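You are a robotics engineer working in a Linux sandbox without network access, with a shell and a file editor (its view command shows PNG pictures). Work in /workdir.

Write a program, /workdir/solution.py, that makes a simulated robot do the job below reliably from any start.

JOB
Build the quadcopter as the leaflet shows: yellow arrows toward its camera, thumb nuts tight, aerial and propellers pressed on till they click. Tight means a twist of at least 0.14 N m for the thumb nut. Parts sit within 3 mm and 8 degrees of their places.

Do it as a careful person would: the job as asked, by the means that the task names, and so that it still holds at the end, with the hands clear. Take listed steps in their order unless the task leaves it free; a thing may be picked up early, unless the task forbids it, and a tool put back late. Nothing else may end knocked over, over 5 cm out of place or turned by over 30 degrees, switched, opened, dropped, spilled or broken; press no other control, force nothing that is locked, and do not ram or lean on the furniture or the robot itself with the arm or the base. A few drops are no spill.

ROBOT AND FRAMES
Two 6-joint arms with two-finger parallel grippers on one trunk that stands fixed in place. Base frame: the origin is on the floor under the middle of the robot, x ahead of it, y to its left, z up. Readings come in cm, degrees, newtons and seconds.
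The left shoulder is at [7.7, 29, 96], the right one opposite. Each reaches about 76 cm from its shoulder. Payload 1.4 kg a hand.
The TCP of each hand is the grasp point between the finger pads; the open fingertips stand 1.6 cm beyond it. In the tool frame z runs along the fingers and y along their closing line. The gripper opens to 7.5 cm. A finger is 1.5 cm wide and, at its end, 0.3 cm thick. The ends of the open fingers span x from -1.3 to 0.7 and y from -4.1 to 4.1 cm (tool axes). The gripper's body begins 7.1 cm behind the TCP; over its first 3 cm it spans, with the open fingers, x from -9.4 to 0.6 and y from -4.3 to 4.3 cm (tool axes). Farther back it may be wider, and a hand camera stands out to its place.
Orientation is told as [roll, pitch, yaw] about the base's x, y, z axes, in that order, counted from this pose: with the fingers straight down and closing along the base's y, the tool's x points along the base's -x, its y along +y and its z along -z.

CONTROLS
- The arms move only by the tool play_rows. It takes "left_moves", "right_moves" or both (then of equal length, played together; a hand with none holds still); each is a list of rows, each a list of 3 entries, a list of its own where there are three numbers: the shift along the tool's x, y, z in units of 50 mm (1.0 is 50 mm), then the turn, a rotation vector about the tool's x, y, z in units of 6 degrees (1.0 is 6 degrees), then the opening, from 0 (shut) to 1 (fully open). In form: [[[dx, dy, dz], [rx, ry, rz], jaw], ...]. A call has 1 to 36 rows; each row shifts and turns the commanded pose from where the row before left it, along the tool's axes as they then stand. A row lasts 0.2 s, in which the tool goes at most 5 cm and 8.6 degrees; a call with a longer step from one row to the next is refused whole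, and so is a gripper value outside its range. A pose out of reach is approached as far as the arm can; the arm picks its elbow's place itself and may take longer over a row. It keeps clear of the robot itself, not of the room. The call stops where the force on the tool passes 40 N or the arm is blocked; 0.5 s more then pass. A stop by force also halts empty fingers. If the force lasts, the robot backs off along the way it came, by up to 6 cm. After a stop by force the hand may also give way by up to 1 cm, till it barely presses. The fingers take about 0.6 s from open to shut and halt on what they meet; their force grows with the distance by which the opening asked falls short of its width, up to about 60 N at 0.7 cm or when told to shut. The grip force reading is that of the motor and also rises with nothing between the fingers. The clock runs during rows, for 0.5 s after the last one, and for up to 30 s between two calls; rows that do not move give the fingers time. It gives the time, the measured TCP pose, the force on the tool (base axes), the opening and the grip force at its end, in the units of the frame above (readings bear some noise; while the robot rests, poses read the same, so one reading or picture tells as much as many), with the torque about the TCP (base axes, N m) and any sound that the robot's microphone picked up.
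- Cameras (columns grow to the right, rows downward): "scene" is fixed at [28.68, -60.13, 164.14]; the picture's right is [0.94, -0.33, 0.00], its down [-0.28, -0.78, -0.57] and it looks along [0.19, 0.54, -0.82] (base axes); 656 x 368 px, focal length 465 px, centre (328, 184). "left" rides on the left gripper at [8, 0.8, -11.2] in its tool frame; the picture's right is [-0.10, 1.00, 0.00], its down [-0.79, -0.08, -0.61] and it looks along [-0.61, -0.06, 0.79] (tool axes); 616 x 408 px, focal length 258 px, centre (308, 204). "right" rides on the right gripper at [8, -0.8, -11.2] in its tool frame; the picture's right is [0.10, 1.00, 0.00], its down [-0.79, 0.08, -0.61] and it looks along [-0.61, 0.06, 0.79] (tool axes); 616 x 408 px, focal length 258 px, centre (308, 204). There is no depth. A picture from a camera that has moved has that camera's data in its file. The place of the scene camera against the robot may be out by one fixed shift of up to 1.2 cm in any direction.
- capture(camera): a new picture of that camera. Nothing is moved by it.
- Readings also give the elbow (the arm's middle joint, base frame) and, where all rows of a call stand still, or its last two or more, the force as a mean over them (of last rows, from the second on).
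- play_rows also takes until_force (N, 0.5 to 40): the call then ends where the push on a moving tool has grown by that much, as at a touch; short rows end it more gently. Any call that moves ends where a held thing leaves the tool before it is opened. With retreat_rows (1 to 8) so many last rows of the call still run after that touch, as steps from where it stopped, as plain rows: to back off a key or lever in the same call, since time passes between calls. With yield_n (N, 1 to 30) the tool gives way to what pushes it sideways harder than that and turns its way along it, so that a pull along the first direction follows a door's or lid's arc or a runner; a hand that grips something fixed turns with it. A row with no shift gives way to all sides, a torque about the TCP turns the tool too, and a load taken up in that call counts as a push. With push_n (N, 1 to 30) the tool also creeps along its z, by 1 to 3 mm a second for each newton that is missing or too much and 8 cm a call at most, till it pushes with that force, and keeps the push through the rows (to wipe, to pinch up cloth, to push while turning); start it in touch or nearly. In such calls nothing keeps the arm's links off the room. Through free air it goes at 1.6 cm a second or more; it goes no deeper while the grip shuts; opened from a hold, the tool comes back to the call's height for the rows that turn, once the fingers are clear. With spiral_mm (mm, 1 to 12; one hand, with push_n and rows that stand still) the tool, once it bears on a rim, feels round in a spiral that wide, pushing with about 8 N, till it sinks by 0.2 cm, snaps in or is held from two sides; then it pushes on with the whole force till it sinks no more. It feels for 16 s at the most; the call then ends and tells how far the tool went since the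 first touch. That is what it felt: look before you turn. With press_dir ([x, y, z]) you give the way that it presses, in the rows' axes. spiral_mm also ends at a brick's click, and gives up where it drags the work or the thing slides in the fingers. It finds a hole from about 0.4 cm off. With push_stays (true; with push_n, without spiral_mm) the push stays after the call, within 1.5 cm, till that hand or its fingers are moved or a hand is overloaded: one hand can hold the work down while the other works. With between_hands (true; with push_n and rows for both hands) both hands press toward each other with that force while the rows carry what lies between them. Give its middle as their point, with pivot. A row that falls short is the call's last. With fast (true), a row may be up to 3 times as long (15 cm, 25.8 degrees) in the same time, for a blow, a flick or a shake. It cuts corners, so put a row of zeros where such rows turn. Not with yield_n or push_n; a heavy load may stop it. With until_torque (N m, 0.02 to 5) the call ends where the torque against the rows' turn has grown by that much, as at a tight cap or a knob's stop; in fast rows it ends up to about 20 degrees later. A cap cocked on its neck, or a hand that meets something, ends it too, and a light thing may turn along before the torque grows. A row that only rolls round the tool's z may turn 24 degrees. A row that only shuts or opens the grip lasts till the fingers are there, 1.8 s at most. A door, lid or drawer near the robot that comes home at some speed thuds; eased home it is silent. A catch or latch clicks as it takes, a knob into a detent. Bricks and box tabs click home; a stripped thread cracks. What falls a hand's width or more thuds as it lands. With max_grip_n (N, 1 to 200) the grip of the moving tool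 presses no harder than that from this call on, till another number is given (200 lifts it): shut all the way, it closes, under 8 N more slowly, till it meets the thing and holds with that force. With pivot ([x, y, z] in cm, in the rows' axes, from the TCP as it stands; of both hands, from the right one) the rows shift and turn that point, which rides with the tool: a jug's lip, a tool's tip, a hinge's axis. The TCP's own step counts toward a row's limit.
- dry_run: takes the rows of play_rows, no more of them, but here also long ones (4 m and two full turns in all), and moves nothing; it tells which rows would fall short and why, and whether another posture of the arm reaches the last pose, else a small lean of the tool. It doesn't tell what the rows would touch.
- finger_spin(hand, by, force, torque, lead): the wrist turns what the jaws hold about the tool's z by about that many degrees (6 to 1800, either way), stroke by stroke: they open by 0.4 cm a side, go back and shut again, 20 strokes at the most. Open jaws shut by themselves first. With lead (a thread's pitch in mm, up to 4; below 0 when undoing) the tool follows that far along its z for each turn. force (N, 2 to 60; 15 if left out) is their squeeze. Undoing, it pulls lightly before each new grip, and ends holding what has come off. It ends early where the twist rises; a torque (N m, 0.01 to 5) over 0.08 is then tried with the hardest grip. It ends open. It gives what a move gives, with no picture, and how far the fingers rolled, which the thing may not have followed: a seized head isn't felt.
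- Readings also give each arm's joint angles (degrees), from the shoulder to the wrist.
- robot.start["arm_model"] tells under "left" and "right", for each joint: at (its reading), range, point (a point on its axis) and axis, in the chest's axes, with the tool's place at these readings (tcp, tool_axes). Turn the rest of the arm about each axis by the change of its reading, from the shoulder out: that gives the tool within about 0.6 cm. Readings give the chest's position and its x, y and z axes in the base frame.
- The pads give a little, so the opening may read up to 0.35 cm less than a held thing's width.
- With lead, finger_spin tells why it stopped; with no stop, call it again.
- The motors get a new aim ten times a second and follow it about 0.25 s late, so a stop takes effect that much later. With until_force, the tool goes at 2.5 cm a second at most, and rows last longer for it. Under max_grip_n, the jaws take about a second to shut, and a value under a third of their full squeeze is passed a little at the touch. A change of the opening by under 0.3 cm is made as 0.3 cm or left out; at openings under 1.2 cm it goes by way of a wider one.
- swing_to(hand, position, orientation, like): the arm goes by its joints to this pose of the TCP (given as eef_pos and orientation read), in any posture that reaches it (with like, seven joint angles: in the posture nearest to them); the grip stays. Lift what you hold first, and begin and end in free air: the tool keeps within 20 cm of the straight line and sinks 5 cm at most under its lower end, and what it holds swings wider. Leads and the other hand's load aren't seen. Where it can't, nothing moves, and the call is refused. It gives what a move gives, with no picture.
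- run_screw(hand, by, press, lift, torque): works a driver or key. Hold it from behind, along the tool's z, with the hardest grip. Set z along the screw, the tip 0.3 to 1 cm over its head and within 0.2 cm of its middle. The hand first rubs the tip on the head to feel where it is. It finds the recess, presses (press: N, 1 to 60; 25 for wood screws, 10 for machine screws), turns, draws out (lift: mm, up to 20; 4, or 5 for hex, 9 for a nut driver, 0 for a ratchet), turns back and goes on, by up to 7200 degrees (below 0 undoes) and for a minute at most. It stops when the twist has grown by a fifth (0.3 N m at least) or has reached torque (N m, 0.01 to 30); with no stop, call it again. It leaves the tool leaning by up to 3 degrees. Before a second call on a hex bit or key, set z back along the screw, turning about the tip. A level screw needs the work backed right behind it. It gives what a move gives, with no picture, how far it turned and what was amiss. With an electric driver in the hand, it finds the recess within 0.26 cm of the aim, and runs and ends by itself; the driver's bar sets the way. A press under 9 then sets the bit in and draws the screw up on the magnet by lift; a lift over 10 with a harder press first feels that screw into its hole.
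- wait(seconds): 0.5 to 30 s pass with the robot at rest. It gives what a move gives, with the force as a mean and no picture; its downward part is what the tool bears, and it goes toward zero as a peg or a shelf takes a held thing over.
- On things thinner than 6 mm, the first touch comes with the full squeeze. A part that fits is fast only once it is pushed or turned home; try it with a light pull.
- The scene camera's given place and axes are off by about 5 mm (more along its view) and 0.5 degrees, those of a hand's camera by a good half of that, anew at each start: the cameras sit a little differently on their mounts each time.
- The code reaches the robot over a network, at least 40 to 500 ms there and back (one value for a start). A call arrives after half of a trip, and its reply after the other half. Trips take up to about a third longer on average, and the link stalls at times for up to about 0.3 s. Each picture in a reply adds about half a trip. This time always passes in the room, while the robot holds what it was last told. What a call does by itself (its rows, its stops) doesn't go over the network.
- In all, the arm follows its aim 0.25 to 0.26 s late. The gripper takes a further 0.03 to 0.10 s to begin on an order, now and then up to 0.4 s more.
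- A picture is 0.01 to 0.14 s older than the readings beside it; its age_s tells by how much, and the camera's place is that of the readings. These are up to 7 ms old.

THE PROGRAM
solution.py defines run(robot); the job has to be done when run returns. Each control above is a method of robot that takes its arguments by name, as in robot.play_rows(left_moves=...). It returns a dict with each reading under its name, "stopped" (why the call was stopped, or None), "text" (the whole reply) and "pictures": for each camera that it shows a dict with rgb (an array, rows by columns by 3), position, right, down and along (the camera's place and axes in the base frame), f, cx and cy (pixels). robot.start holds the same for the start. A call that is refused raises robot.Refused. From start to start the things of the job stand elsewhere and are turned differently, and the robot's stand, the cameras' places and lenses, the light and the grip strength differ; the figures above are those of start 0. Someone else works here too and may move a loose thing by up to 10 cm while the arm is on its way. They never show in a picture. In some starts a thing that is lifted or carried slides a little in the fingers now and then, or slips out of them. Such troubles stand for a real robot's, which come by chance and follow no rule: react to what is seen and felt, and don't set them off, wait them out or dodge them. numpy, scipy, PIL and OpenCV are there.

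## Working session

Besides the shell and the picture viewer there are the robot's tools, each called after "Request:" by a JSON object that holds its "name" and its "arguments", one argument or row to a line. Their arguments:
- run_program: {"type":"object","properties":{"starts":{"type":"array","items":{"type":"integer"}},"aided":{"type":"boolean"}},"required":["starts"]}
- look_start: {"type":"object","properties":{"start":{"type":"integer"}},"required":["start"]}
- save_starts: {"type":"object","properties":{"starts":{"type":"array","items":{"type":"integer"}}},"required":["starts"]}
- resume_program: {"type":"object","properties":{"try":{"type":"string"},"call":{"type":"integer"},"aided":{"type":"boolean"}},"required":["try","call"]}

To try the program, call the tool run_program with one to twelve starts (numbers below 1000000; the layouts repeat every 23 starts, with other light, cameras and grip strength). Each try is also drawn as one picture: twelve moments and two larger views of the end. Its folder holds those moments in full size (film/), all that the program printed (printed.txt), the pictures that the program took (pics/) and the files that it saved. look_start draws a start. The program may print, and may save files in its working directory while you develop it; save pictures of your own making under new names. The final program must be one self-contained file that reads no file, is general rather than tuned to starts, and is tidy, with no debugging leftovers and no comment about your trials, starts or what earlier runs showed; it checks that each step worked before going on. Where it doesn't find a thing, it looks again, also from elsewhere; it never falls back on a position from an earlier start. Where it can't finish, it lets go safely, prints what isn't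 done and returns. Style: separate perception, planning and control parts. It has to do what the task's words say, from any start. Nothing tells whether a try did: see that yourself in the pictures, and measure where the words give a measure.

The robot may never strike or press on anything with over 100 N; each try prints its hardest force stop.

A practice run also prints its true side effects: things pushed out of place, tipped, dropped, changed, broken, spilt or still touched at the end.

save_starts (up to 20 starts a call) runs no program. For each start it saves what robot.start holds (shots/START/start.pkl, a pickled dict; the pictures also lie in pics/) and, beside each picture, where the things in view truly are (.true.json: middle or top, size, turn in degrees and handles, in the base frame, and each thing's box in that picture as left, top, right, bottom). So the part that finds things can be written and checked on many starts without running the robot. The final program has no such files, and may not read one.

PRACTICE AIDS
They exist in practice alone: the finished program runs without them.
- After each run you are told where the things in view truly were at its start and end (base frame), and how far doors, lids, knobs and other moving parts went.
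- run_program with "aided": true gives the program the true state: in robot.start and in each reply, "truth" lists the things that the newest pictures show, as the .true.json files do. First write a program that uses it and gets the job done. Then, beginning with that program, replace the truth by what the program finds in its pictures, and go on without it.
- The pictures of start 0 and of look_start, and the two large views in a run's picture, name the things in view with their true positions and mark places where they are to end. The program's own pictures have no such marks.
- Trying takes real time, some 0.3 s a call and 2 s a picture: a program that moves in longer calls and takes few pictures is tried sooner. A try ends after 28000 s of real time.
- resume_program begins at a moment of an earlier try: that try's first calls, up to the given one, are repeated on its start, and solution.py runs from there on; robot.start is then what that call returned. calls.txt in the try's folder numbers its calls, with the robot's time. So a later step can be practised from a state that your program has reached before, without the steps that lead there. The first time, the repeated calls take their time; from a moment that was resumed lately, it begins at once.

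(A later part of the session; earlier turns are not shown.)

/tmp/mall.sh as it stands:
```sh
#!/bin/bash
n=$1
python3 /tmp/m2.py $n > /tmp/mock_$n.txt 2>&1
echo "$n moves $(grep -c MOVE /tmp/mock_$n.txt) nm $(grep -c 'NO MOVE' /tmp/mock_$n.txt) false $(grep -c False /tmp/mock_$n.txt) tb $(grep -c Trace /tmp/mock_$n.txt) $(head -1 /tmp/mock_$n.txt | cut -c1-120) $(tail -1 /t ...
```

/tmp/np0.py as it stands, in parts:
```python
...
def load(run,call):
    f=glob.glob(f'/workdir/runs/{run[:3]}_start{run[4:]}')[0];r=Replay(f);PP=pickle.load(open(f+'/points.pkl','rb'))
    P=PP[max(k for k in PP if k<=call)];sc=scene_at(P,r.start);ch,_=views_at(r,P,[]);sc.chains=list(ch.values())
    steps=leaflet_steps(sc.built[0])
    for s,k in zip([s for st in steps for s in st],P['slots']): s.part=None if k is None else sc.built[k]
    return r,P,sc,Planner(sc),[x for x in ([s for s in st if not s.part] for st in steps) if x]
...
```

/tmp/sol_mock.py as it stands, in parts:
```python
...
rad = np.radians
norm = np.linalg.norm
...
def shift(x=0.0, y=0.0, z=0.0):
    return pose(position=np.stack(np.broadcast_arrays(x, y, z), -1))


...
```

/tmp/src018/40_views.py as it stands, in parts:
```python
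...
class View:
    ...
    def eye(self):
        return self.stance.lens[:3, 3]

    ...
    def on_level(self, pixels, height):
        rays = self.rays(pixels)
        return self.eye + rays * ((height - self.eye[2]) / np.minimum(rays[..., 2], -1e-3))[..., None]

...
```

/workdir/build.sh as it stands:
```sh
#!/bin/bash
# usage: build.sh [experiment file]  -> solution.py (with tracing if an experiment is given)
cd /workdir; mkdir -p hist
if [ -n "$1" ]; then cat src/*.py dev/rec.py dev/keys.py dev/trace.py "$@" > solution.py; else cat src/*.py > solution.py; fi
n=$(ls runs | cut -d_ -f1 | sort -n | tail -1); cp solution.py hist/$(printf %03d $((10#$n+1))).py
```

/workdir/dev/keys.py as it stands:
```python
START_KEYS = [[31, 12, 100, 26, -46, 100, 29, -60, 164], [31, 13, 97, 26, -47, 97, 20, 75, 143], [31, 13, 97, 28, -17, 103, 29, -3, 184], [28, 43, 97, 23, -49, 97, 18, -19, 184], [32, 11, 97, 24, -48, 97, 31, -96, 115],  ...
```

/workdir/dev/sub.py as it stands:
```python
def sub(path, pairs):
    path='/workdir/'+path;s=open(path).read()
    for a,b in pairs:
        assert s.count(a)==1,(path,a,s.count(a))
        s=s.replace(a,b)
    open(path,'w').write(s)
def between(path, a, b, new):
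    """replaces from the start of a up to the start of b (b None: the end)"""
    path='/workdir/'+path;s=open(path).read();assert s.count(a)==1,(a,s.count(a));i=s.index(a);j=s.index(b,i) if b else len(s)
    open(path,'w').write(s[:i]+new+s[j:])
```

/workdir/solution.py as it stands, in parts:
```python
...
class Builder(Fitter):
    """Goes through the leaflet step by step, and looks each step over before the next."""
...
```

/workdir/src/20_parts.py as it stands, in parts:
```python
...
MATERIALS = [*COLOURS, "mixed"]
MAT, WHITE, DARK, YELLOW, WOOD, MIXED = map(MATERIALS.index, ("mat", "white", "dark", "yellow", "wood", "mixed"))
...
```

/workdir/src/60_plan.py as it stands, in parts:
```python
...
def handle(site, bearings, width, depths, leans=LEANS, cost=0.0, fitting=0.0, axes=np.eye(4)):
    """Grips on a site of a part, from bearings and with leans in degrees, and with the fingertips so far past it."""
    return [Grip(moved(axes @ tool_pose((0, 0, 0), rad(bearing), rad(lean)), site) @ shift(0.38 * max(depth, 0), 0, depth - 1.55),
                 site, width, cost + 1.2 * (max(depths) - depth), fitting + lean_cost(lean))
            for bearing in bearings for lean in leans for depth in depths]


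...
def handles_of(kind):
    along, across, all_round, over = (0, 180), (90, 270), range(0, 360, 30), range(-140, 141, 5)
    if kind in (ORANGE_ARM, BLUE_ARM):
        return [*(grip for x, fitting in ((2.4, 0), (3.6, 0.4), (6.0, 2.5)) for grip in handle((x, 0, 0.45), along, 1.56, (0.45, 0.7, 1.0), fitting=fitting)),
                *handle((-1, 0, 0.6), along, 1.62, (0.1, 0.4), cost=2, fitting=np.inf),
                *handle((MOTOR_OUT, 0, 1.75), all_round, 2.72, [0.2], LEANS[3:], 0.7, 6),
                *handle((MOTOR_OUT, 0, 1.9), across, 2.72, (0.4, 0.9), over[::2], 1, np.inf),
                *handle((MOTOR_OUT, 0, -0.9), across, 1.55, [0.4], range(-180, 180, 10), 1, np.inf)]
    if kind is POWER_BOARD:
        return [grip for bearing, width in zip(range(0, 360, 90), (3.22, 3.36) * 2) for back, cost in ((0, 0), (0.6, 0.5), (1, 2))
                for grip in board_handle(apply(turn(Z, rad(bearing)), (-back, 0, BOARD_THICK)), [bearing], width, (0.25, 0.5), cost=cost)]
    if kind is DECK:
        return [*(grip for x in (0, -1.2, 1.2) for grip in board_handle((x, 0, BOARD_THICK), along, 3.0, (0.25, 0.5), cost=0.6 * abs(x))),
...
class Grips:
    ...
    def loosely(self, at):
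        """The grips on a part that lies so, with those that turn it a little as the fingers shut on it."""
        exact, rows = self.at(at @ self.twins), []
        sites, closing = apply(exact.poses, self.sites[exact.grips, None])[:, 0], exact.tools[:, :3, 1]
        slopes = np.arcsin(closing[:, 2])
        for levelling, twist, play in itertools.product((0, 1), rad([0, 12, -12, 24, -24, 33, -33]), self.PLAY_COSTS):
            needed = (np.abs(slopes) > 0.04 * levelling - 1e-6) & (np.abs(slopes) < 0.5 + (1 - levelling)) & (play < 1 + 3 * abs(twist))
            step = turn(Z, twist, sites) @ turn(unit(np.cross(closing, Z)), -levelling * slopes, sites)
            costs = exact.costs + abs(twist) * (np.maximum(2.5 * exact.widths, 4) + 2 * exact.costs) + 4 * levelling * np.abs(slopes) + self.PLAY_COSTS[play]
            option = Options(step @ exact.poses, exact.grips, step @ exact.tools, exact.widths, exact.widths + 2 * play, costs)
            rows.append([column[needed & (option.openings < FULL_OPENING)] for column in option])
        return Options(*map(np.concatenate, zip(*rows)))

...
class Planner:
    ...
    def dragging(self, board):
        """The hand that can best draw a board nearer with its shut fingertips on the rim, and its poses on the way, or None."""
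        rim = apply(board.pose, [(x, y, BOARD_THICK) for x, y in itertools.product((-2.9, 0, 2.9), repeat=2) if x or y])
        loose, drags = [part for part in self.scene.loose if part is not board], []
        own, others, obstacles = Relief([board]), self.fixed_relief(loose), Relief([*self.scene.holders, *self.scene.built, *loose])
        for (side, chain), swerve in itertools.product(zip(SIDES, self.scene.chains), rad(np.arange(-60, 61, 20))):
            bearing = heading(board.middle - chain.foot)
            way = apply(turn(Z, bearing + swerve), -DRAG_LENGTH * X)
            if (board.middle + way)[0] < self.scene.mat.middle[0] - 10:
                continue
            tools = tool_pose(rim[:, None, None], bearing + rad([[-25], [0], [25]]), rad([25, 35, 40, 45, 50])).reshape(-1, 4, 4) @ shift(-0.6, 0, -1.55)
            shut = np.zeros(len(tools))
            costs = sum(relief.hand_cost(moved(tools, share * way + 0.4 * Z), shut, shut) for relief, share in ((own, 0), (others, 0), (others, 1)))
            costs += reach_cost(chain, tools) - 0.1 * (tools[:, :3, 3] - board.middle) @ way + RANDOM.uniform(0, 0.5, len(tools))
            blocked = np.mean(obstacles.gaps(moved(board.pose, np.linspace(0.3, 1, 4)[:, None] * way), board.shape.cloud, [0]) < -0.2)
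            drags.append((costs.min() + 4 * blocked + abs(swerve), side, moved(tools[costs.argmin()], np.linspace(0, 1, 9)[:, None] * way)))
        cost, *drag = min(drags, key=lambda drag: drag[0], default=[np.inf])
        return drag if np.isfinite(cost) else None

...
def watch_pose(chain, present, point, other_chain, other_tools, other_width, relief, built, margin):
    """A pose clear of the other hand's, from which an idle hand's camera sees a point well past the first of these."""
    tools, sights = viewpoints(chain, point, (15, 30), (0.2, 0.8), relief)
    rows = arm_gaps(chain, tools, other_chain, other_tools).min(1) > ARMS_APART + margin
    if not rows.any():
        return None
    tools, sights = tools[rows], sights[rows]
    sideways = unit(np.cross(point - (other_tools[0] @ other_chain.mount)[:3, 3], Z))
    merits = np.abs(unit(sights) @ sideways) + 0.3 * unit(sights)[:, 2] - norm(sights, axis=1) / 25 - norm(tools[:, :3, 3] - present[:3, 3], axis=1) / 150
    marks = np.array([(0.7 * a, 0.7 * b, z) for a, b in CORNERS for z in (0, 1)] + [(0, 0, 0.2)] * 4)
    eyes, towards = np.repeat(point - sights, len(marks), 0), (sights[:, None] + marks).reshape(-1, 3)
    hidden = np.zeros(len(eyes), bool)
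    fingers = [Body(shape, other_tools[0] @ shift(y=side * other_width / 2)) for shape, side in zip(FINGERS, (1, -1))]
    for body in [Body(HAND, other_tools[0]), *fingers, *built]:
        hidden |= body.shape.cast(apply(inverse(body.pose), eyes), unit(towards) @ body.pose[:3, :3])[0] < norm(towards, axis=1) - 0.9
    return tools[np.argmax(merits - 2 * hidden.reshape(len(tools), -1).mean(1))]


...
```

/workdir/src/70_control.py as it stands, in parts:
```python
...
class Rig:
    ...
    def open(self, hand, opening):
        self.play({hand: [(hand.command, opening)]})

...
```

```bash
cd /workdir; grep -n "on_level\|DARK\b" src/*.py; cat > /tmp/e4.py <<'EOF'
exec(open('/workdir/dev/sub.py').read())
sub('src/60_plan.py',[
("""        return [*(grip for x, fitting in ((2.4, 0), (3.6, 0.4), (6.0, 2.5)) for grip in handle(""","""        return [*(grip for x, fitting in ((2.4, 0), (3.6, 0.4), (6.0, 2.5))
                  for grip in handle("""),
(""" + 4 * levelling * np.abs(slopes) + self.PLAY_COSTS[play]
""",""" + 4 * levelling * np.abs(slopes)
            costs += self.PLAY_COSTS[play]
"""),
("""rad([25, 35, 40, 45, 50])).reshape(-1, 4, 4) @ shift(-0.6, 0, -1.55)
""","""rad([25, 35, 40, 45, 50]))
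            tools = tools.reshape(-1, 4, 4) @ shift(-0.6, 0, -1.55)
"""),
(""" - norm(sights, axis=1) / 25 - norm(tools[:, :3, 3] - present[:3, 3], axis=1) / 150
""",""" - norm(sights, axis=1) / 25
    merits -= norm(tools[:, :3, 3] - present[:3, 3], axis=1) / 150
"""),
])
EOF
python3 /tmp/e4.py; cat src/40_views.py | sed -n 1,195p
```

```text
src/20_parts.py:12:MAT, WHITE, DARK, YELLOW, WOOD, MIXED = map(MATERIALS.index, ("mat", "white", "dark", "yellow", "wood", "mixed"))
src/40_views.py:55:    def on_level(self, pixels, height):


# ============================================================================ perception: pictures

@functools.cache
def material_table():
    """How likely each material is, for every colour in steps of 1/36 of the mat's."""
    red, green, blue = (np.indices((64, 64, 64), np.float32).reshape(3, -1) + 0.5) / 36
    lightness = (red + green + blue) / 3
    tint = ((2 * red - green - blue) / 6 ** 0.5 + 1j * (green - blue) / 2 ** 0.5) / (lightness + 0.15)
    noise, table = 0.02 + 0.012 / (lightness + 0.1), []
    for hue, spread, saturations, lightnesses in COLOURS.values():
        turned = tint * np.exp(-1j * rad(hue))
        nearest = np.clip(turned.real, *saturations)
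        misfit = (((turned.real - nearest) / (noise + 0.2 * saturations[0])) ** 2
                  + (turned.imag / (noise + rad(spread) * nearest)) ** 2
                  + ((lightness - np.clip(lightness, *lightnesses)) / 0.06) ** 2)
        table.append((1 + misfit / 4) ** -2)
    table = np.array(table + [0 * lightness], np.float32)
    return (table / (table.sum(0) + 0.05)).T.copy()


def shares(colours, materials):
    """How likely it is that colours, relative to the mat's, are of these materials."""
    steps = np.minimum(colours * 36, 63).astype(np.int32)
    return material_table()[steps[..., 0] * 4096 + steps[..., 1] * 64 + steps[..., 2], materials]


class View:
    """A picture from a hand's camera, with the stances of both arms when it was taken."""

    def __init__(self, picture, side, stances):
        self.rgb, self.side, self.stances, self.stance = picture["rgb"], side, stances, stances[side]
        self.focal, self.centre = picture["f"], np.array([picture["cx"], picture["cy"]]) - 0.5
        self.size = np.array(self.rgb.shape[1::-1])
        self.mat_colour = np.array([160, 172, 188], np.float32)

    @property
    def eye(self):
        return self.stance.lens[:3, 3]

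    def refresh(self):
        for stance in self.stances.values():
            stance.refresh()

    def project(self, points):
        """The pixels of points and their distances along the view."""
        local = (points - self.eye) @ self.stance.lens[:3, :3]
        return self.centre + self.focal * local[..., :2] / np.maximum(local[..., 2:], 0.5), local[..., 2]

    def rays(self, pixels):
        flat = (np.asarray(pixels, float) - self.centre) / self.focal
        return unit(np.concatenate([flat, np.ones_like(flat[..., :1])], -1) @ self.stance.lens[:3, :3].T)

    def on_level(self, pixels, height):
        rays = self.rays(pixels)
        return self.eye + rays * ((height - self.eye[2]) / np.minimum(rays[..., 2], -1e-3))[..., None]

    def covers(self, pixels, border=2):
        return np.all((pixels > border) & (pixels < self.size - 1 - border), -1)

    def pixel_rates(self, points):
        """The change of the pixels of points with their motion (n x 2 x 3)."""
        axes = self.stance.lens[:3, :3]
        local = (points - self.eye) @ axes
        depth = np.maximum(local[:, 2], 0.5)
        rates = np.zeros((len(points), 2, 3))
        rates[:, 0, 0] = rates[:, 1, 1] = 1
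        rates[:, :, 2] = -local[:, :2] / depth[:, None]
        return rates @ axes.T * (self.focal / depth)[:, None, None]

    def colours(self, pixels):
        """The colours at rows of pixels, relative to the mat's."""
        found = cv2.remap(self.rgb, pixels.astype(np.float32), None, cv2.INTER_LINEAR, borderMode=cv2.BORDER_REPLICATE)
        return found / self.mat_colour

    def clear_of_hand(self):
        """A mask of the pixels that the camera's own hand can't cover."""
        mask = np.full(self.rgb.shape[:2], 255, np.uint8)
        outline = np.array([[-73, -49], [77, -49], [207, 86], [172, 204], [-158, 204], [-193, 91]]) + self.centre
        return cv2.fillPoly(mask, [outline.astype(np.int32)], 0)


class Unknowns:
    """What a least-squares fit may change: bodies with their beliefs, stances and calibrations.

    A belief is a pose, and the information on a step from it.
    """
    FIX_SPREAD = np.r_[[0.1] * 3, rad([0.2] * 3)]

    def __init__(self, beliefs, stances, chains):
        self.beliefs, self.stances, self.chains = beliefs, list(dict.fromkeys(stances)), chains
        self.slots, self.size, self.information = {}, 0, None
        for thing in [*beliefs, *self.stances, *chains]:
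            width = len(Chain.USUAL) if isinstance(thing, Chain) else 6
            self.slots[thing], self.size = slice(self.size, self.size + width), self.size + width

    def rates(self, links):
        """The motion for each unknown, from pairs of a thing and the motion for each of its values."""
        rates = np.zeros((6, self.size))
        for thing, rate in links:
            if thing in self.slots:
                rates[:, self.slots[thing]] += rate
        return rates

    def priors(self):
        for body, (mean, information) in self.beliefs.items():
            yield body, information, offset(body.pose, mean)
        for stance in self.stances:
            yield stance, np.diag(self.FIX_SPREAD ** -2), offset(stance.fix, np.eye(4))
        for chain in self.chains:
            yield chain, np.diag(Chain.SPREAD ** -2), Chain.USUAL - chain.calibration

    def solve(self, normal, right):
        """Adds what is believed to the normal equations, and makes the step that they ask for."""
        for thing, information, way in self.priors():
            normal[self.slots[thing], self.slots[thing]] += information
            right[self.slots[thing]] += information @ way
        self.information, step = normal, np.linalg.solve(normal, right)
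        for body in self.beliefs:
            body.pose = body.pose @ nudge(step[self.slots[body]])
        for chain in self.chains:
            chain.calibration += step[self.slots[chain]]
        for stance in self.stances:
            stance.fix = stance.fix @ nudge(step[self.slots[stance]])
            stance.refresh()
        return step

    def spread(self, body):
        """The covariance of a step from the body's fitted pose."""
        return np.linalg.inv(self.information)[self.slots[body], self.slots[body]]


def match_features(views):
    """Follows small features from picture to picture: rows of (view, feature, column, row)."""
    finder, found = cv2.SIFT_create(1200, contrastThreshold=0.02), []
    for view in views:
        keys, marks = finder.detectAndCompute(cv2.cvtColor(view.rgb, cv2.COLOR_RGB2GRAY), view.clear_of_hand())
        found.append((np.array([key.pt for key in keys]) - 0.25, np.sqrt(marks / marks.sum(1, keepdims=True))))
    leader = {}

    def root(key):
        while leader.setdefault(key, key) != key:
            key = leader[key]
        return key

    for i, j in itertools.combinations(range(len(views)), 2):
        likeness = found[i][1] @ found[j][1].T
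        best = likeness.argmax(1)
        second, first = np.sqrt(np.maximum(2 - 2 * np.partition(likeness, -2, axis=1)[:, -2:], 0)).T
        a = np.flatnonzero((first < 0.75 * second) & (likeness.argmax(0)[best] == np.arange(len(best))))
        rays_a, rays_b = views[i].rays(found[i][0][a]), views[j].rays(found[j][0][best[a]])
        across = np.cross(unit(views[j].eye - views[i].eye), rays_a)
        a = a[np.abs(np.sum(across * rays_b, 1)) < 0.15]
        if len(a) < 12:
            continue
        flat = [(found[k][0][rows] - views[k].centre) / views[k].focal for k, rows in ((i, a), (j, best[a]))]
        essential, agree = cv2.findEssentialMat(*flat, np.eye(3), cv2.USAC_ACCURATE, 0.999, 1 / views[i].focal)
        if essential is not None and agree.sum() >= 12:
            for k in a[agree.ravel() > 0]:
                leader[root((i, k))] = root((j, best[k]))
    tracks = {}
    for key in list(leader):
        tracks.setdefault(root(key), []).append(key)
    tracks = [t for t in tracks.values() if len({i for i, _ in t}) == len(t)]
    return np.array([(i, n, *found[i][0][k]) for n, track in enumerate(tracks) for i, k in track])


def calibrate_on_features(views, chains):
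    """Finds the arms' calibration that lets the rays to each matched feature meet."""
    rows = match_features(views)
    which, track, pixels = rows[:, 0].astype(int), rows[:, 1].astype(int), rows[:, 2:]
    groups = [np.flatnonzero(which == i) for i in range(len(views))]
    per_track = functools.partial(np.add.reduceat, indices=np.flatnonzero(np.diff(track, prepend=-1)))
    rays, eyes = np.zeros((2, len(rows), 3))
    for view, group in zip(views, groups):
        rays[group], eyes[group] = view.rays(pixels[group]), view.eye
    across = 1.003 * np.eye(3) - rays[:, :, None] * rays[:, None]
    points = np.linalg.solve(per_track(across), per_track(across @ (eyes + 50 * rays)[..., None]))[..., 0]
    unknowns = Unknowns({}, [view.stance for view in views], list(chains.values()))
    for tolerance in np.maximum(25 * 0.8 ** np.arange(22), 0.8):
        by_point, by_unknown = np.zeros((len(rows), 2, 3)), np.zeros((len(rows), 2, unknowns.size + 1))
        for view, group in zip(views, groups):
            at, stance = points[track[group]], view.stance
            seen, depths = view.project(at)
            misses = pixels[group] - seen
            weights = ((depths > 5) / np.hypot(tolerance, norm(misses, axis=1)))[:, None, None]
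            by_point[group] = rates = view.pixel_rates(at) * weights
            motions = unknowns.rates([(stance, adjoint(stance.tool)), (stance.chain, stance.lens_rates())])
            by_unknown[group] = np.concatenate([np.concatenate([-rates, rates @ skew(at)], 2) @ motions, misses[..., None] * weights], 2)
        own, shared = (per_track(np.swapaxes(by_point, 1, 2) @ other) for other in (by_point, by_unknown))
        solved = np.linalg.solve(own * (1 + 1e-4 * np.eye(3)) + 1e-4 * np.eye(3), shared)
        flat, shared_flat, solved_flat = (a.reshape(-1, unknowns.size + 1) for a in (by_unknown, shared, solved))
        system = flat.T @ flat - shared_flat.T @ solved_flat
        points += solved[..., -1] - solved[..., :-1] @ unknowns.solve(system[:-1, :-1], system[:-1, -1])
```

```bash
cd /workdir; cat > /tmp/e5.py <<'EOF'
exec(open('/workdir/dev/sub.py').read())
sub('src/40_views.py',[("""    def on_level(self, pixels, height):
        rays = self.rays(pixels)
        return self.eye + rays * ((height - self.eye[2]) / np.minimum(rays[..., 2], -1e-3))[..., None]

""","")])
sub('src/20_parts.py',[('MAT, WHITE, DARK, YELLOW, WOOD, MIXED = map(MATERIALS.index, ("mat", "white", "dark", "yellow", "wood", "mixed"))','MAT, WHITE, YELLOW, WOOD, MIXED = map(MATERIALS.index, ("mat", "white", "yellow", "wood", "mixed"))')])
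EOF
python3 /tmp/e5.py; cat dev/rec.py; ./build.sh dev/x_all.py; /tmp/mall.sh 20 > /tmp/a1.txt 2>&1 &
cd /workdir; python3 - <<'EOF'
import pickle,glob,collections
c=collections.Counter()
for f in glob.glob('runs/026_*/log.pkl'):
    for n,kw,d in pickle.load(open(f,'rb')): c[n,'clock' in d, type(d.get('clock')).__name__]+=1
print(c)
EOF
/tmp/mall.sh 14; wait; cat /tmp/a1.txt
```

```text
import pickle, time, traceback
class Recorder:
    def __init__(self, robot):
        self._r, self.start, self.Refused, self.log = robot, robot.start, robot.Refused, [("start", {}, self._light(robot.start))]
    def _light(self, d):
        d = dict(d)
        d["pictures"] = {k: {a: b for a, b in p.items() if a != "rgb"} for k, p in d.get("pictures", {}).items()}
        return d
    def __getattr__(self, name):
        def call(**kw):
            try:
                d = getattr(self._r, name)(**kw)
            except self.Refused as e:
                self.log.append((name, kw, {"refused": str(e)}))
                raise
            self.log.append((name, kw, self._light(d)))
            return d
        return call
    def dump(self):
        pickle.dump(self.log, open("log.pkl", "wb"))
Counter({('play_rows', True, 'float'): 8065, ('capture', False, 'NoneType'): 4244, ('swing_to', True, 'float'): 21, ('start', True, 'float'): 12})
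14 moves 26 nm 0 false 34 tb 0 undone: ["front left thumb nut isn't known to be fast", "front right thumb nut isn't known to be fast", "rear right thum 1266.3999999999983 []
20 moves 24 nm 0 false 34 tb 0 undone: ["front left thumb nut isn't known to be fast", "front right thumb nut isn't known to be fast", "rear right thum 1254.4999999999993 []
```

```bash
cd /workdir; ./build.sh; cp -r src hist/src_027; python3 -c "
import importlib.util as u
s=u.spec_from_file_location('s','solution.py');m=u.module_from_spec(s);s.loader.exec_module(m);print(m.run, m.Builder.MOST_SECONDS)"; grep -c "development only" solution.py; wc -l solution.py; ls runs | sed 's/.*start//' | sort -n | uniq | tr '\n' ' '
```

```text
<function run at 0x7f4bf9f38c20> 3000
0
3034 solution.py
0 1 2 3 4 5 6 7 8 9 10 11 12 13 14 15 16 17 18 19 20 21 22 23 24 25 26 27 28 29 30 31 32 33 34 35 36 37 38 39 40 41 42 43 44 45 46 47 48 49 50 51 52 53 54 55 56 57 58 59 60 61 62 63 64 65 66 67 68 69 70 74 75 76 78 80 82 83 85 86 88 89 93 94 95 96 97 98 99 100 101 102 103 104 105 108 122 124 131 145 147 
```

Request:
{"name": "run_program", "arguments": {
  "starts": [106,107,154,109,110,111,112,113,114,115,116,118]
}}

```text
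start 106: the program ran to its end; ended at 2012 s after 1095 calls; force stops 0; side effects: none; picture: runs/027_start106/film.png
truly, at the start (base frame, cm): motor arm middle [48.0, 37.3, 77.7], turned -90.0 degrees; motor arm middle [65.0, 28.1, 77.0], turned 174.0 degrees; motor arm middle [41.0, 37.3, 77.7], turned -90.0 degrees; motor arm middle [55.0, 37.3, 77.7], turned -90.0 degrees; power board middle [61.2, -21.6, 76.5], turned -170.0 degrees; spacer middle [48.3, 11.5, 76.1], turned 48.0 degrees; spacer middle [47.0, 19.9, 76.1], turned 135.0 degrees; spacer middle [41.8, 27.2, 76.1], turned -117.0 degrees; spacer middle [52.2, 18.9, 76.1], turned -137.0 degrees; controller deck middle [68.7, -34.4, 77.2], turned 95.0 degrees; thumb nut middle [41.2, -17.2, 75.6], turned -34.0 degrees; thumb nut middle [44.0, 3.6, 75.6], turned 168.0 degrees; thumb nut middle [57.2, 9.8, 75.6], turned 65.0 degrees; thumb nut middle [43.5, -4.3, 75.6], turned -54.0 degrees; satellite aerial middle [63.9, 15.4, 76.2], turned 87.0 degrees; propeller middle [40.3, -29.3, 75.8], turned 110.0 degrees
truly, at the end (base frame, cm): motor arm middle [50.0, 7.7, 77.7], turned 133.0 degrees; motor arm middle [50.1, -3.9, 77.7], turned -132.0 degrees; motor arm middle [61.2, 7.6, 77.7], turned 44.0 degrees; motor arm middle [61.0, -3.7, 77.7], turned -47.0 degrees; power board middle [55.6, 2.0, 78.5], turned -90.0 degrees; spacer middle [52.6, -1.0, 79.1], turned 46.0 degrees; spacer middle [58.5, -1.0, 79.1], turned 129.0 degrees; spacer middle [52.5, 5.0, 79.1], turned -115.0 degrees; controller deck middle [55.5, 1.9, 81.6], turned -89.0 degrees; thumb nut middle [58.5, 5.0, 81.1], turned -159.0 degrees; thumb nut middle [52.6, -1.0, 81.1], turned 103.0 degrees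; thumb nut middle [52.5, 5.0, 81.1], turned 19.0 degrees; thumb nut middle [58.6, -1.0, 81.1], turned 108.0 degrees; satellite aerial middle [56.7, 2.0, 85.5], turned -135.0 degrees; propeller middle [64.5, -7.4, 80.7], turned 132.0 degrees; propeller middle [64.8, 11.1, 80.7], turned -16.0 degrees
The quadcopter is built.

start 107: the program ran to its end; ended at 2466 s after 1526 calls; force stops 0; side effects: quad prop1 on the floor; picture: runs/027_start107/film.png
truly, at the start (base frame, cm): motor arm middle [46.3, 49.0, 77.7], turned -90.0 degrees; motor arm middle [67.2, 43.8, 77.0], turned -63.0 degrees; motor arm middle [41.0, 47.3, 77.7], turned -90.0 degrees; motor arm middle [57.8, 47.4, 77.7], turned -78.0 degrees; power board middle [66.3, -4.2, 75.8], turned 87.0 degrees; spacer middle [35.6, 36.2, 76.1], turned -170.0 degrees; spacer middle [49.2, 20.7, 76.1], turned 75.0 degrees; spacer middle [47.7, 27.7, 76.1], turned -81.0 degrees; spacer middle [37.2, 22.6, 76.1], turned -153.0 degrees; controller deck middle [68.0, -19.4, 77.0], turned -171.0 degrees; thumb nut middle [57.5, -11.4, 75.9], turned -30.0 degrees; thumb nut middle [35.7, 15.6, 75.6], turned 106.0 degrees; thumb nut middle [42.1, 17.6, 75.6], turned 120.0 degrees; thumb nut middle [37.2, 6.2, 75.6], turned -86.0 degrees; satellite aerial middle [66.6, 25.1, 76.2], turned 26.0 degrees; propeller middle [43.4, -17.3, 75.8], turned -84.0 degrees
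truly, at the end (base frame, cm): motor arm middle [50.1, 6.2, 77.7], turned -132.0 degrees; motor arm middle [50.1, 17.8, 77.7], turned 132.0 degrees; motor arm middle [61.0, 6.3, 77.7], turned -47.0 degrees; motor arm middle [61.3, 17.5, 77.7], turned 43.0 degrees; power board middle [55.6, 11.9, 78.5], turned -90.0 degrees; controller deck middle [55.5, 12.0, 81.6], turned -90.0 degrees; thumb nut middle [52.6, 9.0, 81.1], turned -82.0 degrees; thumb nut middle [58.6, 9.0, 81.1], turned -85.0 degrees; thumb nut middle [52.5, 15.0, 81.1], turned 114.0 degrees; thumb nut middle [58.5, 15.0, 81.2], turned -103.0 degrees; satellite aerial middle [56.7, 12.0, 85.5], turned -125.0 degrees; propeller middle [46.7, 21.5, 80.7], turned 162.0 degrees; propeller middle [72.6, -88.7, 1.0], turned -34.0 degrees; propeller middle [64.5, 2.6, 80.7], turned 163.0 degrees; propeller middle [64.9, 20.9, 80.7], turned 163.0 degrees; quad frame plate middle [54.0, 12.0, 78.1], turned -90.0 degrees
Not done: front left green propeller isn't fitted.

start 154: the program ran to its end; ended at 2295 s after 1223 calls; force stops 0; side effects: none; picture: runs/027_start154/film.png
truly, at the start (base frame, cm): motor arm middle [48.0, 47.3, 77.7], turned -90.0 degrees; motor arm middle [64.5, 43.6, 77.0], turned -61.0 degrees; motor arm middle [41.0, 47.3, 77.7], turned -90.0 degrees; motor arm middle [54.9, 41.7, 77.0], turned -89.0 degrees; power board middle [69.2, -4.2, 75.8], turned 161.0 degrees; spacer middle [44.1, 37.8, 76.1], turned -34.0 degrees; spacer middle [43.0, 19.9, 76.1], turned -151.0 degrees; spacer middle [47.0, 27.0, 76.1], turned -5.0 degrees; spacer middle [39.6, 27.2, 76.1], turned 143.0 degrees; controller deck middle [75.5, -19.1, 76.2], turned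 -37.0 degrees; thumb nut middle [55.5, -8.4, 75.6], turned 142.0 degrees; thumb nut middle [39.8, -3.8, 75.6], turned 163.0 degrees; thumb nut middle [54.2, 4.6, 75.6], turned -139.0 degrees; thumb nut middle [61.9, -25.4, 76.1], turned -143.0 degrees; satellite aerial middle [59.4, 26.1, 76.2], turned -106.0 degrees; propeller middle [39.5, -24.0, 76.6], turned -90.0 degrees
truly, at the end (base frame, cm): motor arm middle [50.1, 17.7, 77.7], turned 133.0 degrees; motor arm middle [50.0, 6.3, 77.7], turned -134.0 degrees; motor arm middle [61.3, 17.5, 77.7], turned 43.0 degrees; motor arm middle [61.1, 6.3, 77.7], turned -46.0 degrees; power board middle [55.6, 12.0, 78.5], turned -90.0 degrees; spacer middle [52.6, 9.0, 79.1], turned 132.0 degrees; spacer middle [52.6, 15.0, 79.1], turned 3.0 degrees; spacer middle [58.5, 9.0, 79.1], turned -163.0 degrees; controller deck middle [55.5, 12.0, 81.6], turned -90.0 degrees; thumb nut middle [58.6, 15.0, 81.1], turned -62.0 degrees; thumb nut middle [52.6, 9.0, 81.1], turned 127.0 degrees; thumb nut middle [52.6, 15.0, 81.1], turned -122.0 degrees; propeller middle [46.7, 21.4, 80.7], turned -17.0 degrees; propeller middle [46.6, 2.6, 80.7], turned 150.0 degrees; propeller middle [64.6, 2.7, 80.7], turned -153.0 degrees; propeller middle [65.0, 20.9, 80.7], turned -18.0 degrees
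The quadcopter is built.

start 109: the program ran to its end; ended at 2071 s after 1122 calls; force stops 0; side effects: none; picture: runs/027_start109/film.png
truly, at the start (base frame, cm): motor arm middle [48.0, 47.3, 77.7], turned -90.0 degrees; motor arm middle [67.9, 29.5, 77.0], turned -137.0 degrees; motor arm middle [41.0, 47.3, 77.7], turned -90.0 degrees; motor arm middle [55.0, 47.3, 77.7], turned -90.0 degrees; power board middle [63.5, -2.4, 75.8], turned 146.0 degrees; spacer middle [35.6, 16.4, 76.1], turned 85.0 degrees; spacer middle [57.8, 32.3, 76.1], turned 12.0 degrees; spacer middle [50.3, 28.9, 76.1], turned 144.0 degrees; spacer middle [38.8, 8.8, 76.1], turned -170.0 degrees; controller deck middle [75.4, -22.5, 76.3], turned -48.0 degrees; thumb nut middle [38.8, 21.7, 75.6], turned -72.0 degrees; thumb nut middle [37.1, 4.8, 75.6], turned 34.0 degrees; thumb nut middle [52.8, 3.6, 75.6], turned -124.0 degrees; thumb nut middle [35.6, -8.3, 75.6], turned -44.0 degrees; satellite aerial middle [68.5, 12.8, 76.2], turned -19.0 degrees; propeller middle [42.9, -2.3, 75.8], turned -179.0 degrees
truly, at the end (base frame, cm): motor arm middle [50.1, 6.2, 77.7], turned -132.0 degrees; motor arm middle [50.0, 17.7, 77.7], turned 134.0 degrees; motor arm middle [61.1, 6.4, 77.7], turned -46.0 degrees; motor arm middle [61.1, 17.7, 77.7], turned 45.0 degrees; power board middle [55.5, 12.0, 78.5], turned -90.0 degrees; spacer middle [52.5, 9.0, 79.1], turned 70.0 degrees; spacer middle [52.5, 15.0, 79.1], turned 105.0 degrees; spacer middle [58.5, 15.0, 79.1], turned -133.0 degrees; controller deck middle [55.5, 12.0, 81.6], turned -89.0 degrees; thumb nut middle [58.5, 15.1, 81.1], turned 21.0 degrees; thumb nut middle [52.6, 9.0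, 81.1], turned 102.0 degrees; thumb nut middle [52.5, 15.0, 81.1], turned -148.0 degrees; propeller middle [64.7, 2.8, 80.7], turned -1.0 degrees; propeller middle [64.7, 21.2, 80.7], turned -179.0 degrees; propeller middle [46.5, 21.3, 80.7], turned -16.0 degrees; propeller middle [46.7, 2.5, 80.7], turned 165.0 degrees
The quadcopter is built.

start 110: the program ran to its end; ended at 2580 s after 1200 calls; force stops 0; side effects: quad mast on the floor; picture: runs/027_start110/film.png
truly, at the start (base frame, cm): motor arm middle [49.2, 37.9, 77.7], turned -78.0 degrees; motor arm middle [67.6, 25.9, 77.0], turned 8.0 degrees; motor arm middle [41.0, 32.3, 77.7], turned -90.0 degrees; motor arm middle [55.0, 32.3, 77.7], turned -90.0 degrees; power board middle [67.2, 6.9, 75.8], turned 61.0 degrees; spacer middle [51.3, 4.9, 76.1], turned -143.0 degrees; spacer middle [54.4, 8.0, 76.1], turned 141.0 degrees; spacer middle [55.6, 14.8, 76.1], turned 15.0 degrees; spacer middle [43.8, 0.8, 76.1], turned 115.0 degrees; controller deck middle [70.2, -32.9, 77.1], turned 25.0 degrees; thumb nut middle [49.2, -22.8, 75.6], turned -100.0 degrees; thumb nut middle [48.6, -19.3, 75.6], turned -89.0 degrees; thumb nut middle [37.3, -16.4, 75.6], turned -80.0 degrees; thumb nut middle [38.1, -36.0, 75.6], turned 60.0 degrees; satellite aerial middle [61.4, 16.8, 77.0], turned -91.0 degrees; propeller middle [43.6, -11.7, 75.8], turned -79.0 degrees
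truly, at the end (base frame, cm): motor arm middle [50.1, 2.7, 77.7], turned 133.0 degrees; motor arm middle [50.0, -8.7, 77.7], turned -135.0 degrees; motor arm middle [61.3, 2.5, 77.7], turned 44.0 degrees; motor arm middle [61.0, -8.7, 77.7], turned -47.0 degrees; power board middle [55.6, -3.0, 78.5], turned -90.0 degrees; spacer middle [52.5, -6.0, 79.1], turned -62.0 degrees; spacer middle [52.5, 0.0, 79.1], turned 135.0 degrees; spacer middle [58.5, 0.0, 79.1], turned -26.0 degrees; spacer middle [58.5, -6.0, 79.1], turned 46.0 degrees; controller deck middle [55.5, -3.1, 81.6], turned -90.0 degrees; thumb nut middle [58.5, -6.0, 81.1], turned 18.0 degrees; thumb nut middle [58.5, 0.0, 81.1], turned 68.0 degrees; thumb nut middle [52.5, -6.0, 81.1], turned -148.0 degrees; thumb nut middle [52.5, 0.0, 81.1], turned -50.0 degrees; propeller middle [42.1, -6.3, 76.0], turned 65.0 degrees; propeller middle [55.0, -17.8, 75.8], turned 85.0 degrees
Not done: aerial isn't fitted; front left green propeller isn't fitted; front right white propeller isn't fitted; rear right green propeller isn't fitted; rear left white propeller isn't fitted.

start 111: the program ran to its end; ended at 1673 s after 990 calls; force stops 0; side effects: none; picture: runs/027_start111/film.png
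truly, at the start (base frame, cm): motor arm middle [46.8, 25.4, 77.0], turned -58.0 degrees; motor arm middle [66.0, 41.2, 77.0], turned -142.0 degrees; motor arm middle [43.6, 38.9, 77.0], turned -9.0 degrees; motor arm middle [55.0, 47.3, 77.7], turned -90.0 degrees; power board middle [64.8, -3.7, 76.3], turned -137.0 degrees; spacer middle [45.5, -0.9, 76.1], turned -56.0 degrees; spacer middle [44.9, 43.7, 76.1], turned -136.0 degrees; spacer middle [37.4, 6.1, 76.1], turned 114.0 degrees; spacer middle [42.2, 13.4, 76.1], turned 2.0 degrees; controller deck middle [67.5, -16.7, 77.2], turned 25.0 degrees; thumb nut middle [36.2, 15.4, 75.6], turned 174.0 degrees; thumb nut middle [53.5, 0.2, 75.6], turned -44.0 degrees; thumb nut middle [52.0, -26.2, 75.6], turned 156.0 degrees; thumb nut middle [35.7, -12.9, 75.6], turned -110.0 degrees; satellite aerial middle [60.2, 25.9, 76.2], turned 16.0 degrees; propeller middle [39.5, -24.0, 76.6], turned -90.0 degrees
truly, at the end (base frame, cm): motor arm middle [50.0, 6.3, 77.7], turned -134.0 degrees; motor arm middle [50.1, 17.8, 77.7], turned 132.0 degrees; motor arm middle [61.1, 6.3, 77.7], turned -46.0 degrees; motor arm middle [61.3, 17.4, 77.7], turned 43.0 degrees; power board middle [55.5, 12.0, 78.5], turned -91.0 degrees; spacer middle [52.5, 9.1, 79.1], turned -108.0 degrees; spacer middle [52.5, 15.0, 79.1], turned 157.0 degrees; spacer middle [58.5, 15.0, 79.1], turned 48.0 degrees; controller deck middle [55.5, 11.9, 81.6], turned -91.0 degrees; thumb nut middle [58.5, 9.0, 81.1], turned -16.0 degrees; thumb nut middle [58.6, 15.0, 81.1], turned 134.0 degrees; thumb nut middle [52.5, 9.0, 81.1], turned 159.0 degrees; thumb nut middle [52.6, 15.0, 81.1], turned -66.0 degrees; satellite aerial middle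 [56.7, 11.9, 85.5], turned -161.0 degrees; propeller middle [64.6, 2.7, 80.7], turned -151.0 degrees; propeller middle [46.5, 2.6, 80.7], turned 107.0 degrees
The quadcopter is built.

start 112: the program ran to its end; ended at 2043 s after 995 calls; force stops 0; side effects: none; picture: runs/027_start112/film.png
truly, at the start (base frame, cm): motor arm middle [38.5, 23.2, 77.0], turned 100.0 degrees; motor arm middle [68.9, 34.2, 77.0], turned -141.0 degrees; motor arm middle [38.9, 41.3, 77.0], turned -69.0 degrees; motor arm middle [55.0, 42.3, 77.7], turned -90.0 degrees; power board middle [67.8, -2.6, 75.8], turned 148.0 degrees; spacer middle [43.1, 13.2, 76.1], turned 138.0 degrees; spacer middle [41.2, 1.8, 76.1], turned -113.0 degrees; spacer middle [46.9, 15.5, 76.1], turned -75.0 degrees; spacer middle [54.1, 13.2, 76.1], turned 52.0 degrees; controller deck middle [72.5, -25.0, 76.7], turned -142.0 degrees; thumb nut middle [55.4, -6.7, 75.6], turned 89.0 degrees; thumb nut middle [41.2, -7.9, 75.6], turned 8.0 degrees; thumb nut middle [36.8, -8.6, 75.6], turned -129.0 degrees; thumb nut middle [41.1, -2.1, 75.6], turned -122.0 degrees; satellite aerial middle [67.7, 24.6, 76.2], turned 168.0 degrees; propeller middle [39.5, -29.0, 76.6], turned -90.0 degrees
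truly, at the end (base frame, cm): motor arm middle [50.0, 12.7, 77.7], turned 133.0 degrees; motor arm middle [50.1, 1.1, 77.7], turned -131.0 degrees; motor arm middle [61.1, 1.4, 77.7], turned -46.0 degrees; motor arm middle [61.1, 12.6, 77.7], turned 44.0 degrees; power board middle [55.5, 7.0, 78.5], turned -89.0 degrees; spacer middle [58.5, 10.0, 79.1], turned 43.0 degrees; spacer middle [58.6, 4.1, 79.1], turned 148.0 degrees; spacer middle [52.6, 3.9, 79.1], turned 150.0 degrees; controller deck middle [55.5, 7.0, 81.6], turned -88.0 degrees; thumb nut middle [52.6, 4.0, 81.1], turned 2.0 degrees; thumb nut middle [58.6, 4.1, 81.1], turned -118.0 degrees; thumb nut middle [52.5, 10.0, 81.1], turned 179.0 degrees; thumb nut middle [58.5, 10.1, 81.1], turned 135.0 degrees; satellite aerial middle [56.7, 7.1, 85.5], turned -139.0 degrees; propeller middle [46.5, 16.4, 80.7], turned -120.0 degrees; propeller middle [64.8, 16.1, 80.7], turned 165.0 degrees
The quadcopter is built.

start 113: the program ran to its end; ended at 2446 s after 1098 calls; force stops 0; side effects: none; picture: runs/027_start113/film.png
truly, at the start (base frame, cm): motor arm middle [53.0, 27.3, 77.7], turned -90.0 degrees; motor arm middle [71.6, 23.5, 77.0], turned -133.0 degrees; motor arm middle [46.0, 27.3, 77.7], turned -90.0 degrees; motor arm middle [61.7, 10.4, 77.5], turned -80.0 degrees; power board middle [67.1, -32.5, 76.6], turned -178.0 degrees; spacer middle [50.0, 10.9, 75.6], turned 177.0 degrees; spacer middle [48.8, 8.3, 76.1], turned -23.0 degrees; spacer middle [47.2, -10.7, 76.1], turned -133.0 degrees; spacer middle [45.6, 3.2, 76.1], turned 138.0 degrees; controller deck middle [71.9, -21.3, 76.4], turned 78.0 degrees; thumb nut middle [41.0, -27.8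, 75.6], turned -128.0 degrees; thumb nut middle [63.1, -20.3, 75.6], turned 19.0 degrees; thumb nut middle [44.6, -14.2, 75.6], turned -177.0 degrees; thumb nut middle [50.4, -46.3, 75.6], turned 44.0 degrees; satellite aerial middle [75.2, -5.7, 76.2], turned 146.0 degrees; propeller middle [58.1, -22.1, 75.8], turned 101.0 degrees
truly, at the end (base frame, cm): motor arm middle [55.1, -2.2, 77.7], turned 132.0 degrees; motor arm middle [55.0, -13.7, 77.7], turned -133.0 degrees; motor arm middle [66.2, -2.5, 77.7], turned 44.0 degrees; motor arm middle [66.0, -13.8, 77.7], turned -47.0 degrees; power board middle [60.5, -8.0, 78.5], turned -90.0 degrees; spacer middle [57.5, -4.9, 79.1], turned 73.0 degrees; spacer middle [63.5, -5.0, 79.1], turned -74.0 degrees; spacer middle [63.5, -11.0, 79.1], turned -166.0 degrees; spacer middle [57.5, -10.9, 79.1], turned 131.0 degrees; controller deck middle [60.5, -8.0, 81.6], turned -90.0 degrees; thumb nut middle [63.5, -11.0, 81.1], turned -5.0 degrees; thumb nut middle [63.5, -5.0, 81.1], turned -139.0 degrees; thumb nut middle [57.5, -5.0, 81.1], turned -159.0 degrees; thumb nut middle [57.5, -11.0, 81.1], turned -86.0 degrees; satellite aerial middle [61.7, -8.0, 85.5], turned -128.0 degrees; propeller middle [51.7, 1.6, 80.7], turned 147.0 degrees
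The quadcopter is built.

start 114: the program ran to its end; ended at 1658 s after 997 calls; force stops 0; side effects: none; picture: runs/027_start114/film.png
truly, at the start (base frame, cm): motor arm middle [48.0, 37.3, 77.7], turned -90.0 degrees; motor arm middle [66.6, 25.6, 77.0], turned -27.0 degrees; motor arm middle [41.0, 37.3, 77.7], turned -90.0 degrees; motor arm middle [55.0, 37.3, 77.7], turned -90.0 degrees; power board middle [66.0, -9.2, 75.8], turned 55.0 degrees; spacer middle [40.0, 14.6, 76.1], turned -129.0 degrees; spacer middle [46.5, 18.9, 76.1], turned 159.0 degrees; spacer middle [34.8, 25.6, 75.1], turned 79.0 degrees; spacer middle [37.0, 33.2, 76.1], turned -122.0 degrees; controller deck middle [65.3, -28.6, 77.2], turned 25.0 degrees; thumb nut middle [45.3, 2.0, 75.6], turned 101.0 degrees; thumb nut middle [53.5, -11.5, 75.6], turned -109.0 degrees; thumb nut middle [52.6, -7.3, 75.6], turned 85.0 degrees; thumb nut middle [43.1, -4.1, 75.6], turned 35.0 degrees; satellite aerial middle [66.9, 8.4, 76.2], turned -8.0 degrees; propeller middle [41.4, -12.7, 75.8], turned 46.0 degrees
truly, at the end (base frame, cm): motor arm middle [50.1, 7.9, 77.7], turned 132.0 degrees; motor arm middle [50.0, -3.6, 77.7], turned -134.0 degrees; motor arm middle [61.1, 7.7, 77.7], turned 46.0 degrees; motor arm middle [61.2, -3.5, 77.7], turned -44.0 degrees; power board middle [55.6, 2.1, 78.5], turned -91.0 degrees; spacer middle [58.5, -0.9, 79.1], turned 170.0 degrees; spacer middle [52.6, -1.0, 79.1], turned 33.0 degrees; spacer middle [52.6, 5.1, 79.1], turned -137.0 degrees; controller deck middle [55.5, 2.1, 81.6], turned -90.0 degrees; thumb nut middle [58.5, -1.0, 81.1], turned -81.0 degrees; thumb nut middle [58.6, 5.0, 81.1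], turned 170.0 degrees; thumb nut middle [52.5, -0.9, 81.1], turned 44.0 degrees; thumb nut middle [52.6, 5.1, 81.1], turned -22.0 degrees; satellite aerial middle [56.7, 2.1, 85.5], turned -125.0 degrees; propeller middle [64.8, -7.0, 80.7], turned 15.0 degrees; propeller middle [46.5, -7.2, 80.7], turned 91.0 degrees
The quadcopter is built.

start 115: the program ran to its end; ended at 1989 s after 929 calls; force stops 0; side effects: none; picture: runs/027_start115/film.png
truly, at the start (base frame, cm): motor arm middle [48.0, 33.5, 77.0], turned -91.0 degrees; motor arm middle [62.0, 37.3, 77.7], turned -90.0 degrees; motor arm middle [39.0, 37.4, 77.0], turned -64.0 degrees; motor arm middle [54.9, 39.8, 77.7], turned -78.0 degrees; power board middle [68.4, 5.5, 75.8], turned 100.0 degrees; spacer middle [36.3, 25.7, 76.1], turned 101.0 degrees; spacer middle [41.9, 6.9, 76.1], turned 84.0 degrees; spacer middle [43.7, 16.2, 76.1], turned 64.0 degrees; spacer middle [45.4, -0.4, 76.1], turned -176.0 degrees; controller deck middle [61.5, -9.7, 76.4], turned 146.0 degrees; thumb nut middle [37.4, 5.8, 75.6], turned 120.0 degrees; thumb nut middle [50.1, -5.2, 75.6], turned 96.0 degrees; thumb nut middle [51.5, -9.6, 75.6], turned -127.0 degrees; thumb nut middle [43.9, -35.8, 75.6], turned 36.0 degrees; satellite aerial middle [57.2, 23.5, 76.2], turned 139.0 degrees; propeller middle [37.7, -27.3, 75.8], turned -61.0 degrees
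truly, at the end (base frame, cm): motor arm middle [50.0, 7.7, 77.7], turned 133.0 degrees; motor arm middle [50.1, -3.8, 77.7], turned -133.0 degrees; motor arm middle [61.2, -3.5, 77.7], turned -44.0 degrees; motor arm middle [61.2, 7.5, 77.7], turned 43.0 degrees; power board middle [55.6, 2.0, 78.5], turned -90.0 degrees; spacer middle [58.6, -1.0, 79.1], turned 176.0 degrees; spacer middle [58.5, 5.0, 79.1], turned 0.0 degrees; spacer middle [52.5, 4.9, 79.1], turned 122.0 degrees; spacer middle [52.6, -1.0, 79.1], turned -107.0 degrees; controller deck middle [55.6, 2.0, 81.6], turned -89.0 degrees; thumb nut middle [58.6, -1.0, 81.1], turned -64.0 degrees; thumb nut middle [58.5, 5.0, 81.1], turned -59.0 degrees; thumb nut middle [52.6, -1.0, 81.1], turned 80.0 degrees; thumb nut middle [52.5, 5.0, 81.1], turned -62.0 degrees; satellite aerial middle [56.8, 2.0, 85.5], turned -62.0 degrees; propeller middle [64.8, -7.0, 80.7], turned 45.0 degrees
The quadcopter is built.

start 116: the program ran to its end; ended at 1640 s after 975 calls; force stops 0; side effects: none; picture: runs/027_start116/film.png
truly, at the start (base frame, cm): motor arm middle [52.6, 21.0, 77.0], turned -3.0 degrees; motor arm middle [61.4, 10.3, 77.0], turned -147.0 degrees; motor arm middle [41.7, 35.0, 77.7], turned -97.0 degrees; motor arm middle [55.0, 32.3, 77.7], turned -90.0 degrees; power board middle [68.8, -10.4, 75.8], turned 34.0 degrees; spacer middle [47.4, 5.7, 76.1], turned -92.0 degrees; spacer middle [39.6, 23.7, 76.1], turned 89.0 degrees; spacer middle [46.1, -8.8, 76.1], turned 40.0 degrees; spacer middle [42.1, 8.9, 76.1], turned -160.0 degrees; controller deck middle [74.7, -37.7, 76.4], turned 48.0 degrees; thumb nut middle [40.6, -2.8, 75.6], turned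 -81.0 degrees; thumb nut middle [45.8, -14.7, 75.6], turned -83.0 degrees; thumb nut middle [45.4, -2.6, 75.6], turned 160.0 degrees; thumb nut middle [43.2, -21.1, 75.6], turned 19.0 degrees; satellite aerial middle [71.7, 33.2, 76.2], turned 9.0 degrees; propeller middle [39.5, -39.0, 76.6], turned -90.0 degrees
truly, at the end (base frame, cm): motor arm middle [49.9, -8.6, 77.7], turned -134.0 degrees; motor arm middle [50.1, 2.9, 77.7], turned 132.0 degrees; motor arm middle [61.2, 2.6, 77.7], turned 45.0 degrees; motor arm middle [61.0, -8.7, 77.7], turned -47.0 degrees; power board middle [55.5, -2.9, 78.5], turned -91.0 degrees; spacer middle [58.4, -6.0, 79.1], turned -106.0 degrees; spacer middle [52.6, 0.1, 79.1], turned -18.0 degrees; spacer middle [52.4, -6.0, 79.1], turned -167.0 degrees; spacer middle [58.6, 0.0, 79.1], turned -135.0 degrees; controller deck middle [55.5, -2.9, 81.6], turned -91.0 degrees; thumb nut middle [58.5, -6.0, 81.1], turned 5.0 degrees; thumb nut middle [52.5, -5.9, 81.1], turned -103.0 degrees; thumb nut middle [52.5, 0.1, 81.1], turned 38.0 degrees; thumb nut middle [58.5, 0.0, 81.1], turned -82.0 degrees; satellite aerial middle [56.7, -2.9, 85.5], turned -92.0 degrees; propeller middle [64.4, -12.4, 80.7], turned 12.0 degrees
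The quadcopter is built.

start 118: the program ran to its end; ended at 1778 s after 949 calls; force stops 0; side effects: none; picture: runs/027_start118/film.png
truly, at the start (base frame, cm): motor arm middle [48.0, 27.3, 77.7], turned -90.0 degrees; motor arm middle [70.1, 6.5, 77.0], turned -60.0 degrees; motor arm middle [38.3, 30.9, 77.7], turned -104.0 degrees; motor arm middle [55.0, 27.3, 77.7], turned -90.0 degrees; power board middle [66.0, -31.5, 76.6], turned -90.0 degrees; spacer middle [36.4, 13.6, 76.1], turned -150.0 degrees; spacer middle [47.2, 2.7, 76.1], turned 81.0 degrees; spacer middle [42.9, -12.9, 76.1], turned 142.0 degrees; spacer middle [43.8, 16.2, 76.1], turned -76.0 degrees; controller deck middle [61.9, -19.2, 76.4], turned 156.0 degrees; thumb nut middle [38.0, -15.2, 75.6], turned -30.0 degrees; thumb nut middle [47.7, -16.0, 75.6], turned 44.0 degrees; thumb nut middle [44.3, -6.6, 75.6], turned -101.0 degrees; thumb nut middle [42.1, -26.6, 75.6], turned -54.0 degrees; satellite aerial middle [66.0, 18.3, 76.2], turned 160.0 degrees; propeller middle [37.5, -42.9, 75.8], turned -72.0 degrees
truly, at the end (base frame, cm): motor arm middle [50.0, -2.3, 77.7], turned 133.0 degrees; motor arm middle [50.0, -13.7, 77.7], turned -134.0 degrees; motor arm middle [60.9, -2.2, 77.7], turned 48.0 degrees; motor arm middle [61.4, -13.4, 77.7], turned -42.0 degrees; power board middle [55.6, -7.9, 78.5], turned -89.0 degrees; spacer middle [52.5, -5.0, 79.1], turned -131.0 degrees; spacer middle [58.6, -10.9, 79.1], turned 87.0 degrees; spacer middle [58.5, -4.9, 79.1], turned -149.0 degrees; spacer middle [52.6, -11.0, 79.1], turned -8.0 degrees; controller deck middle [55.5, -8.0, 81.6], turned -89.0 degrees; thumb nut middle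 [52.5, -5.0, 81.1], turned -46.0 degrees; thumb nut middle [58.5, -5.0, 81.1], turned 12.0 degrees; thumb nut middle [52.6, -11.0, 81.1], turned 103.0 degrees; thumb nut middle [58.6, -11.0, 81.1], turned -170.0 degrees; satellite aerial middle [56.7, -7.9, 85.5], turned 145.0 degrees; propeller middle [65.1, -16.8, 80.7], turned 76.0 degrees
The quadcopter is built.
```

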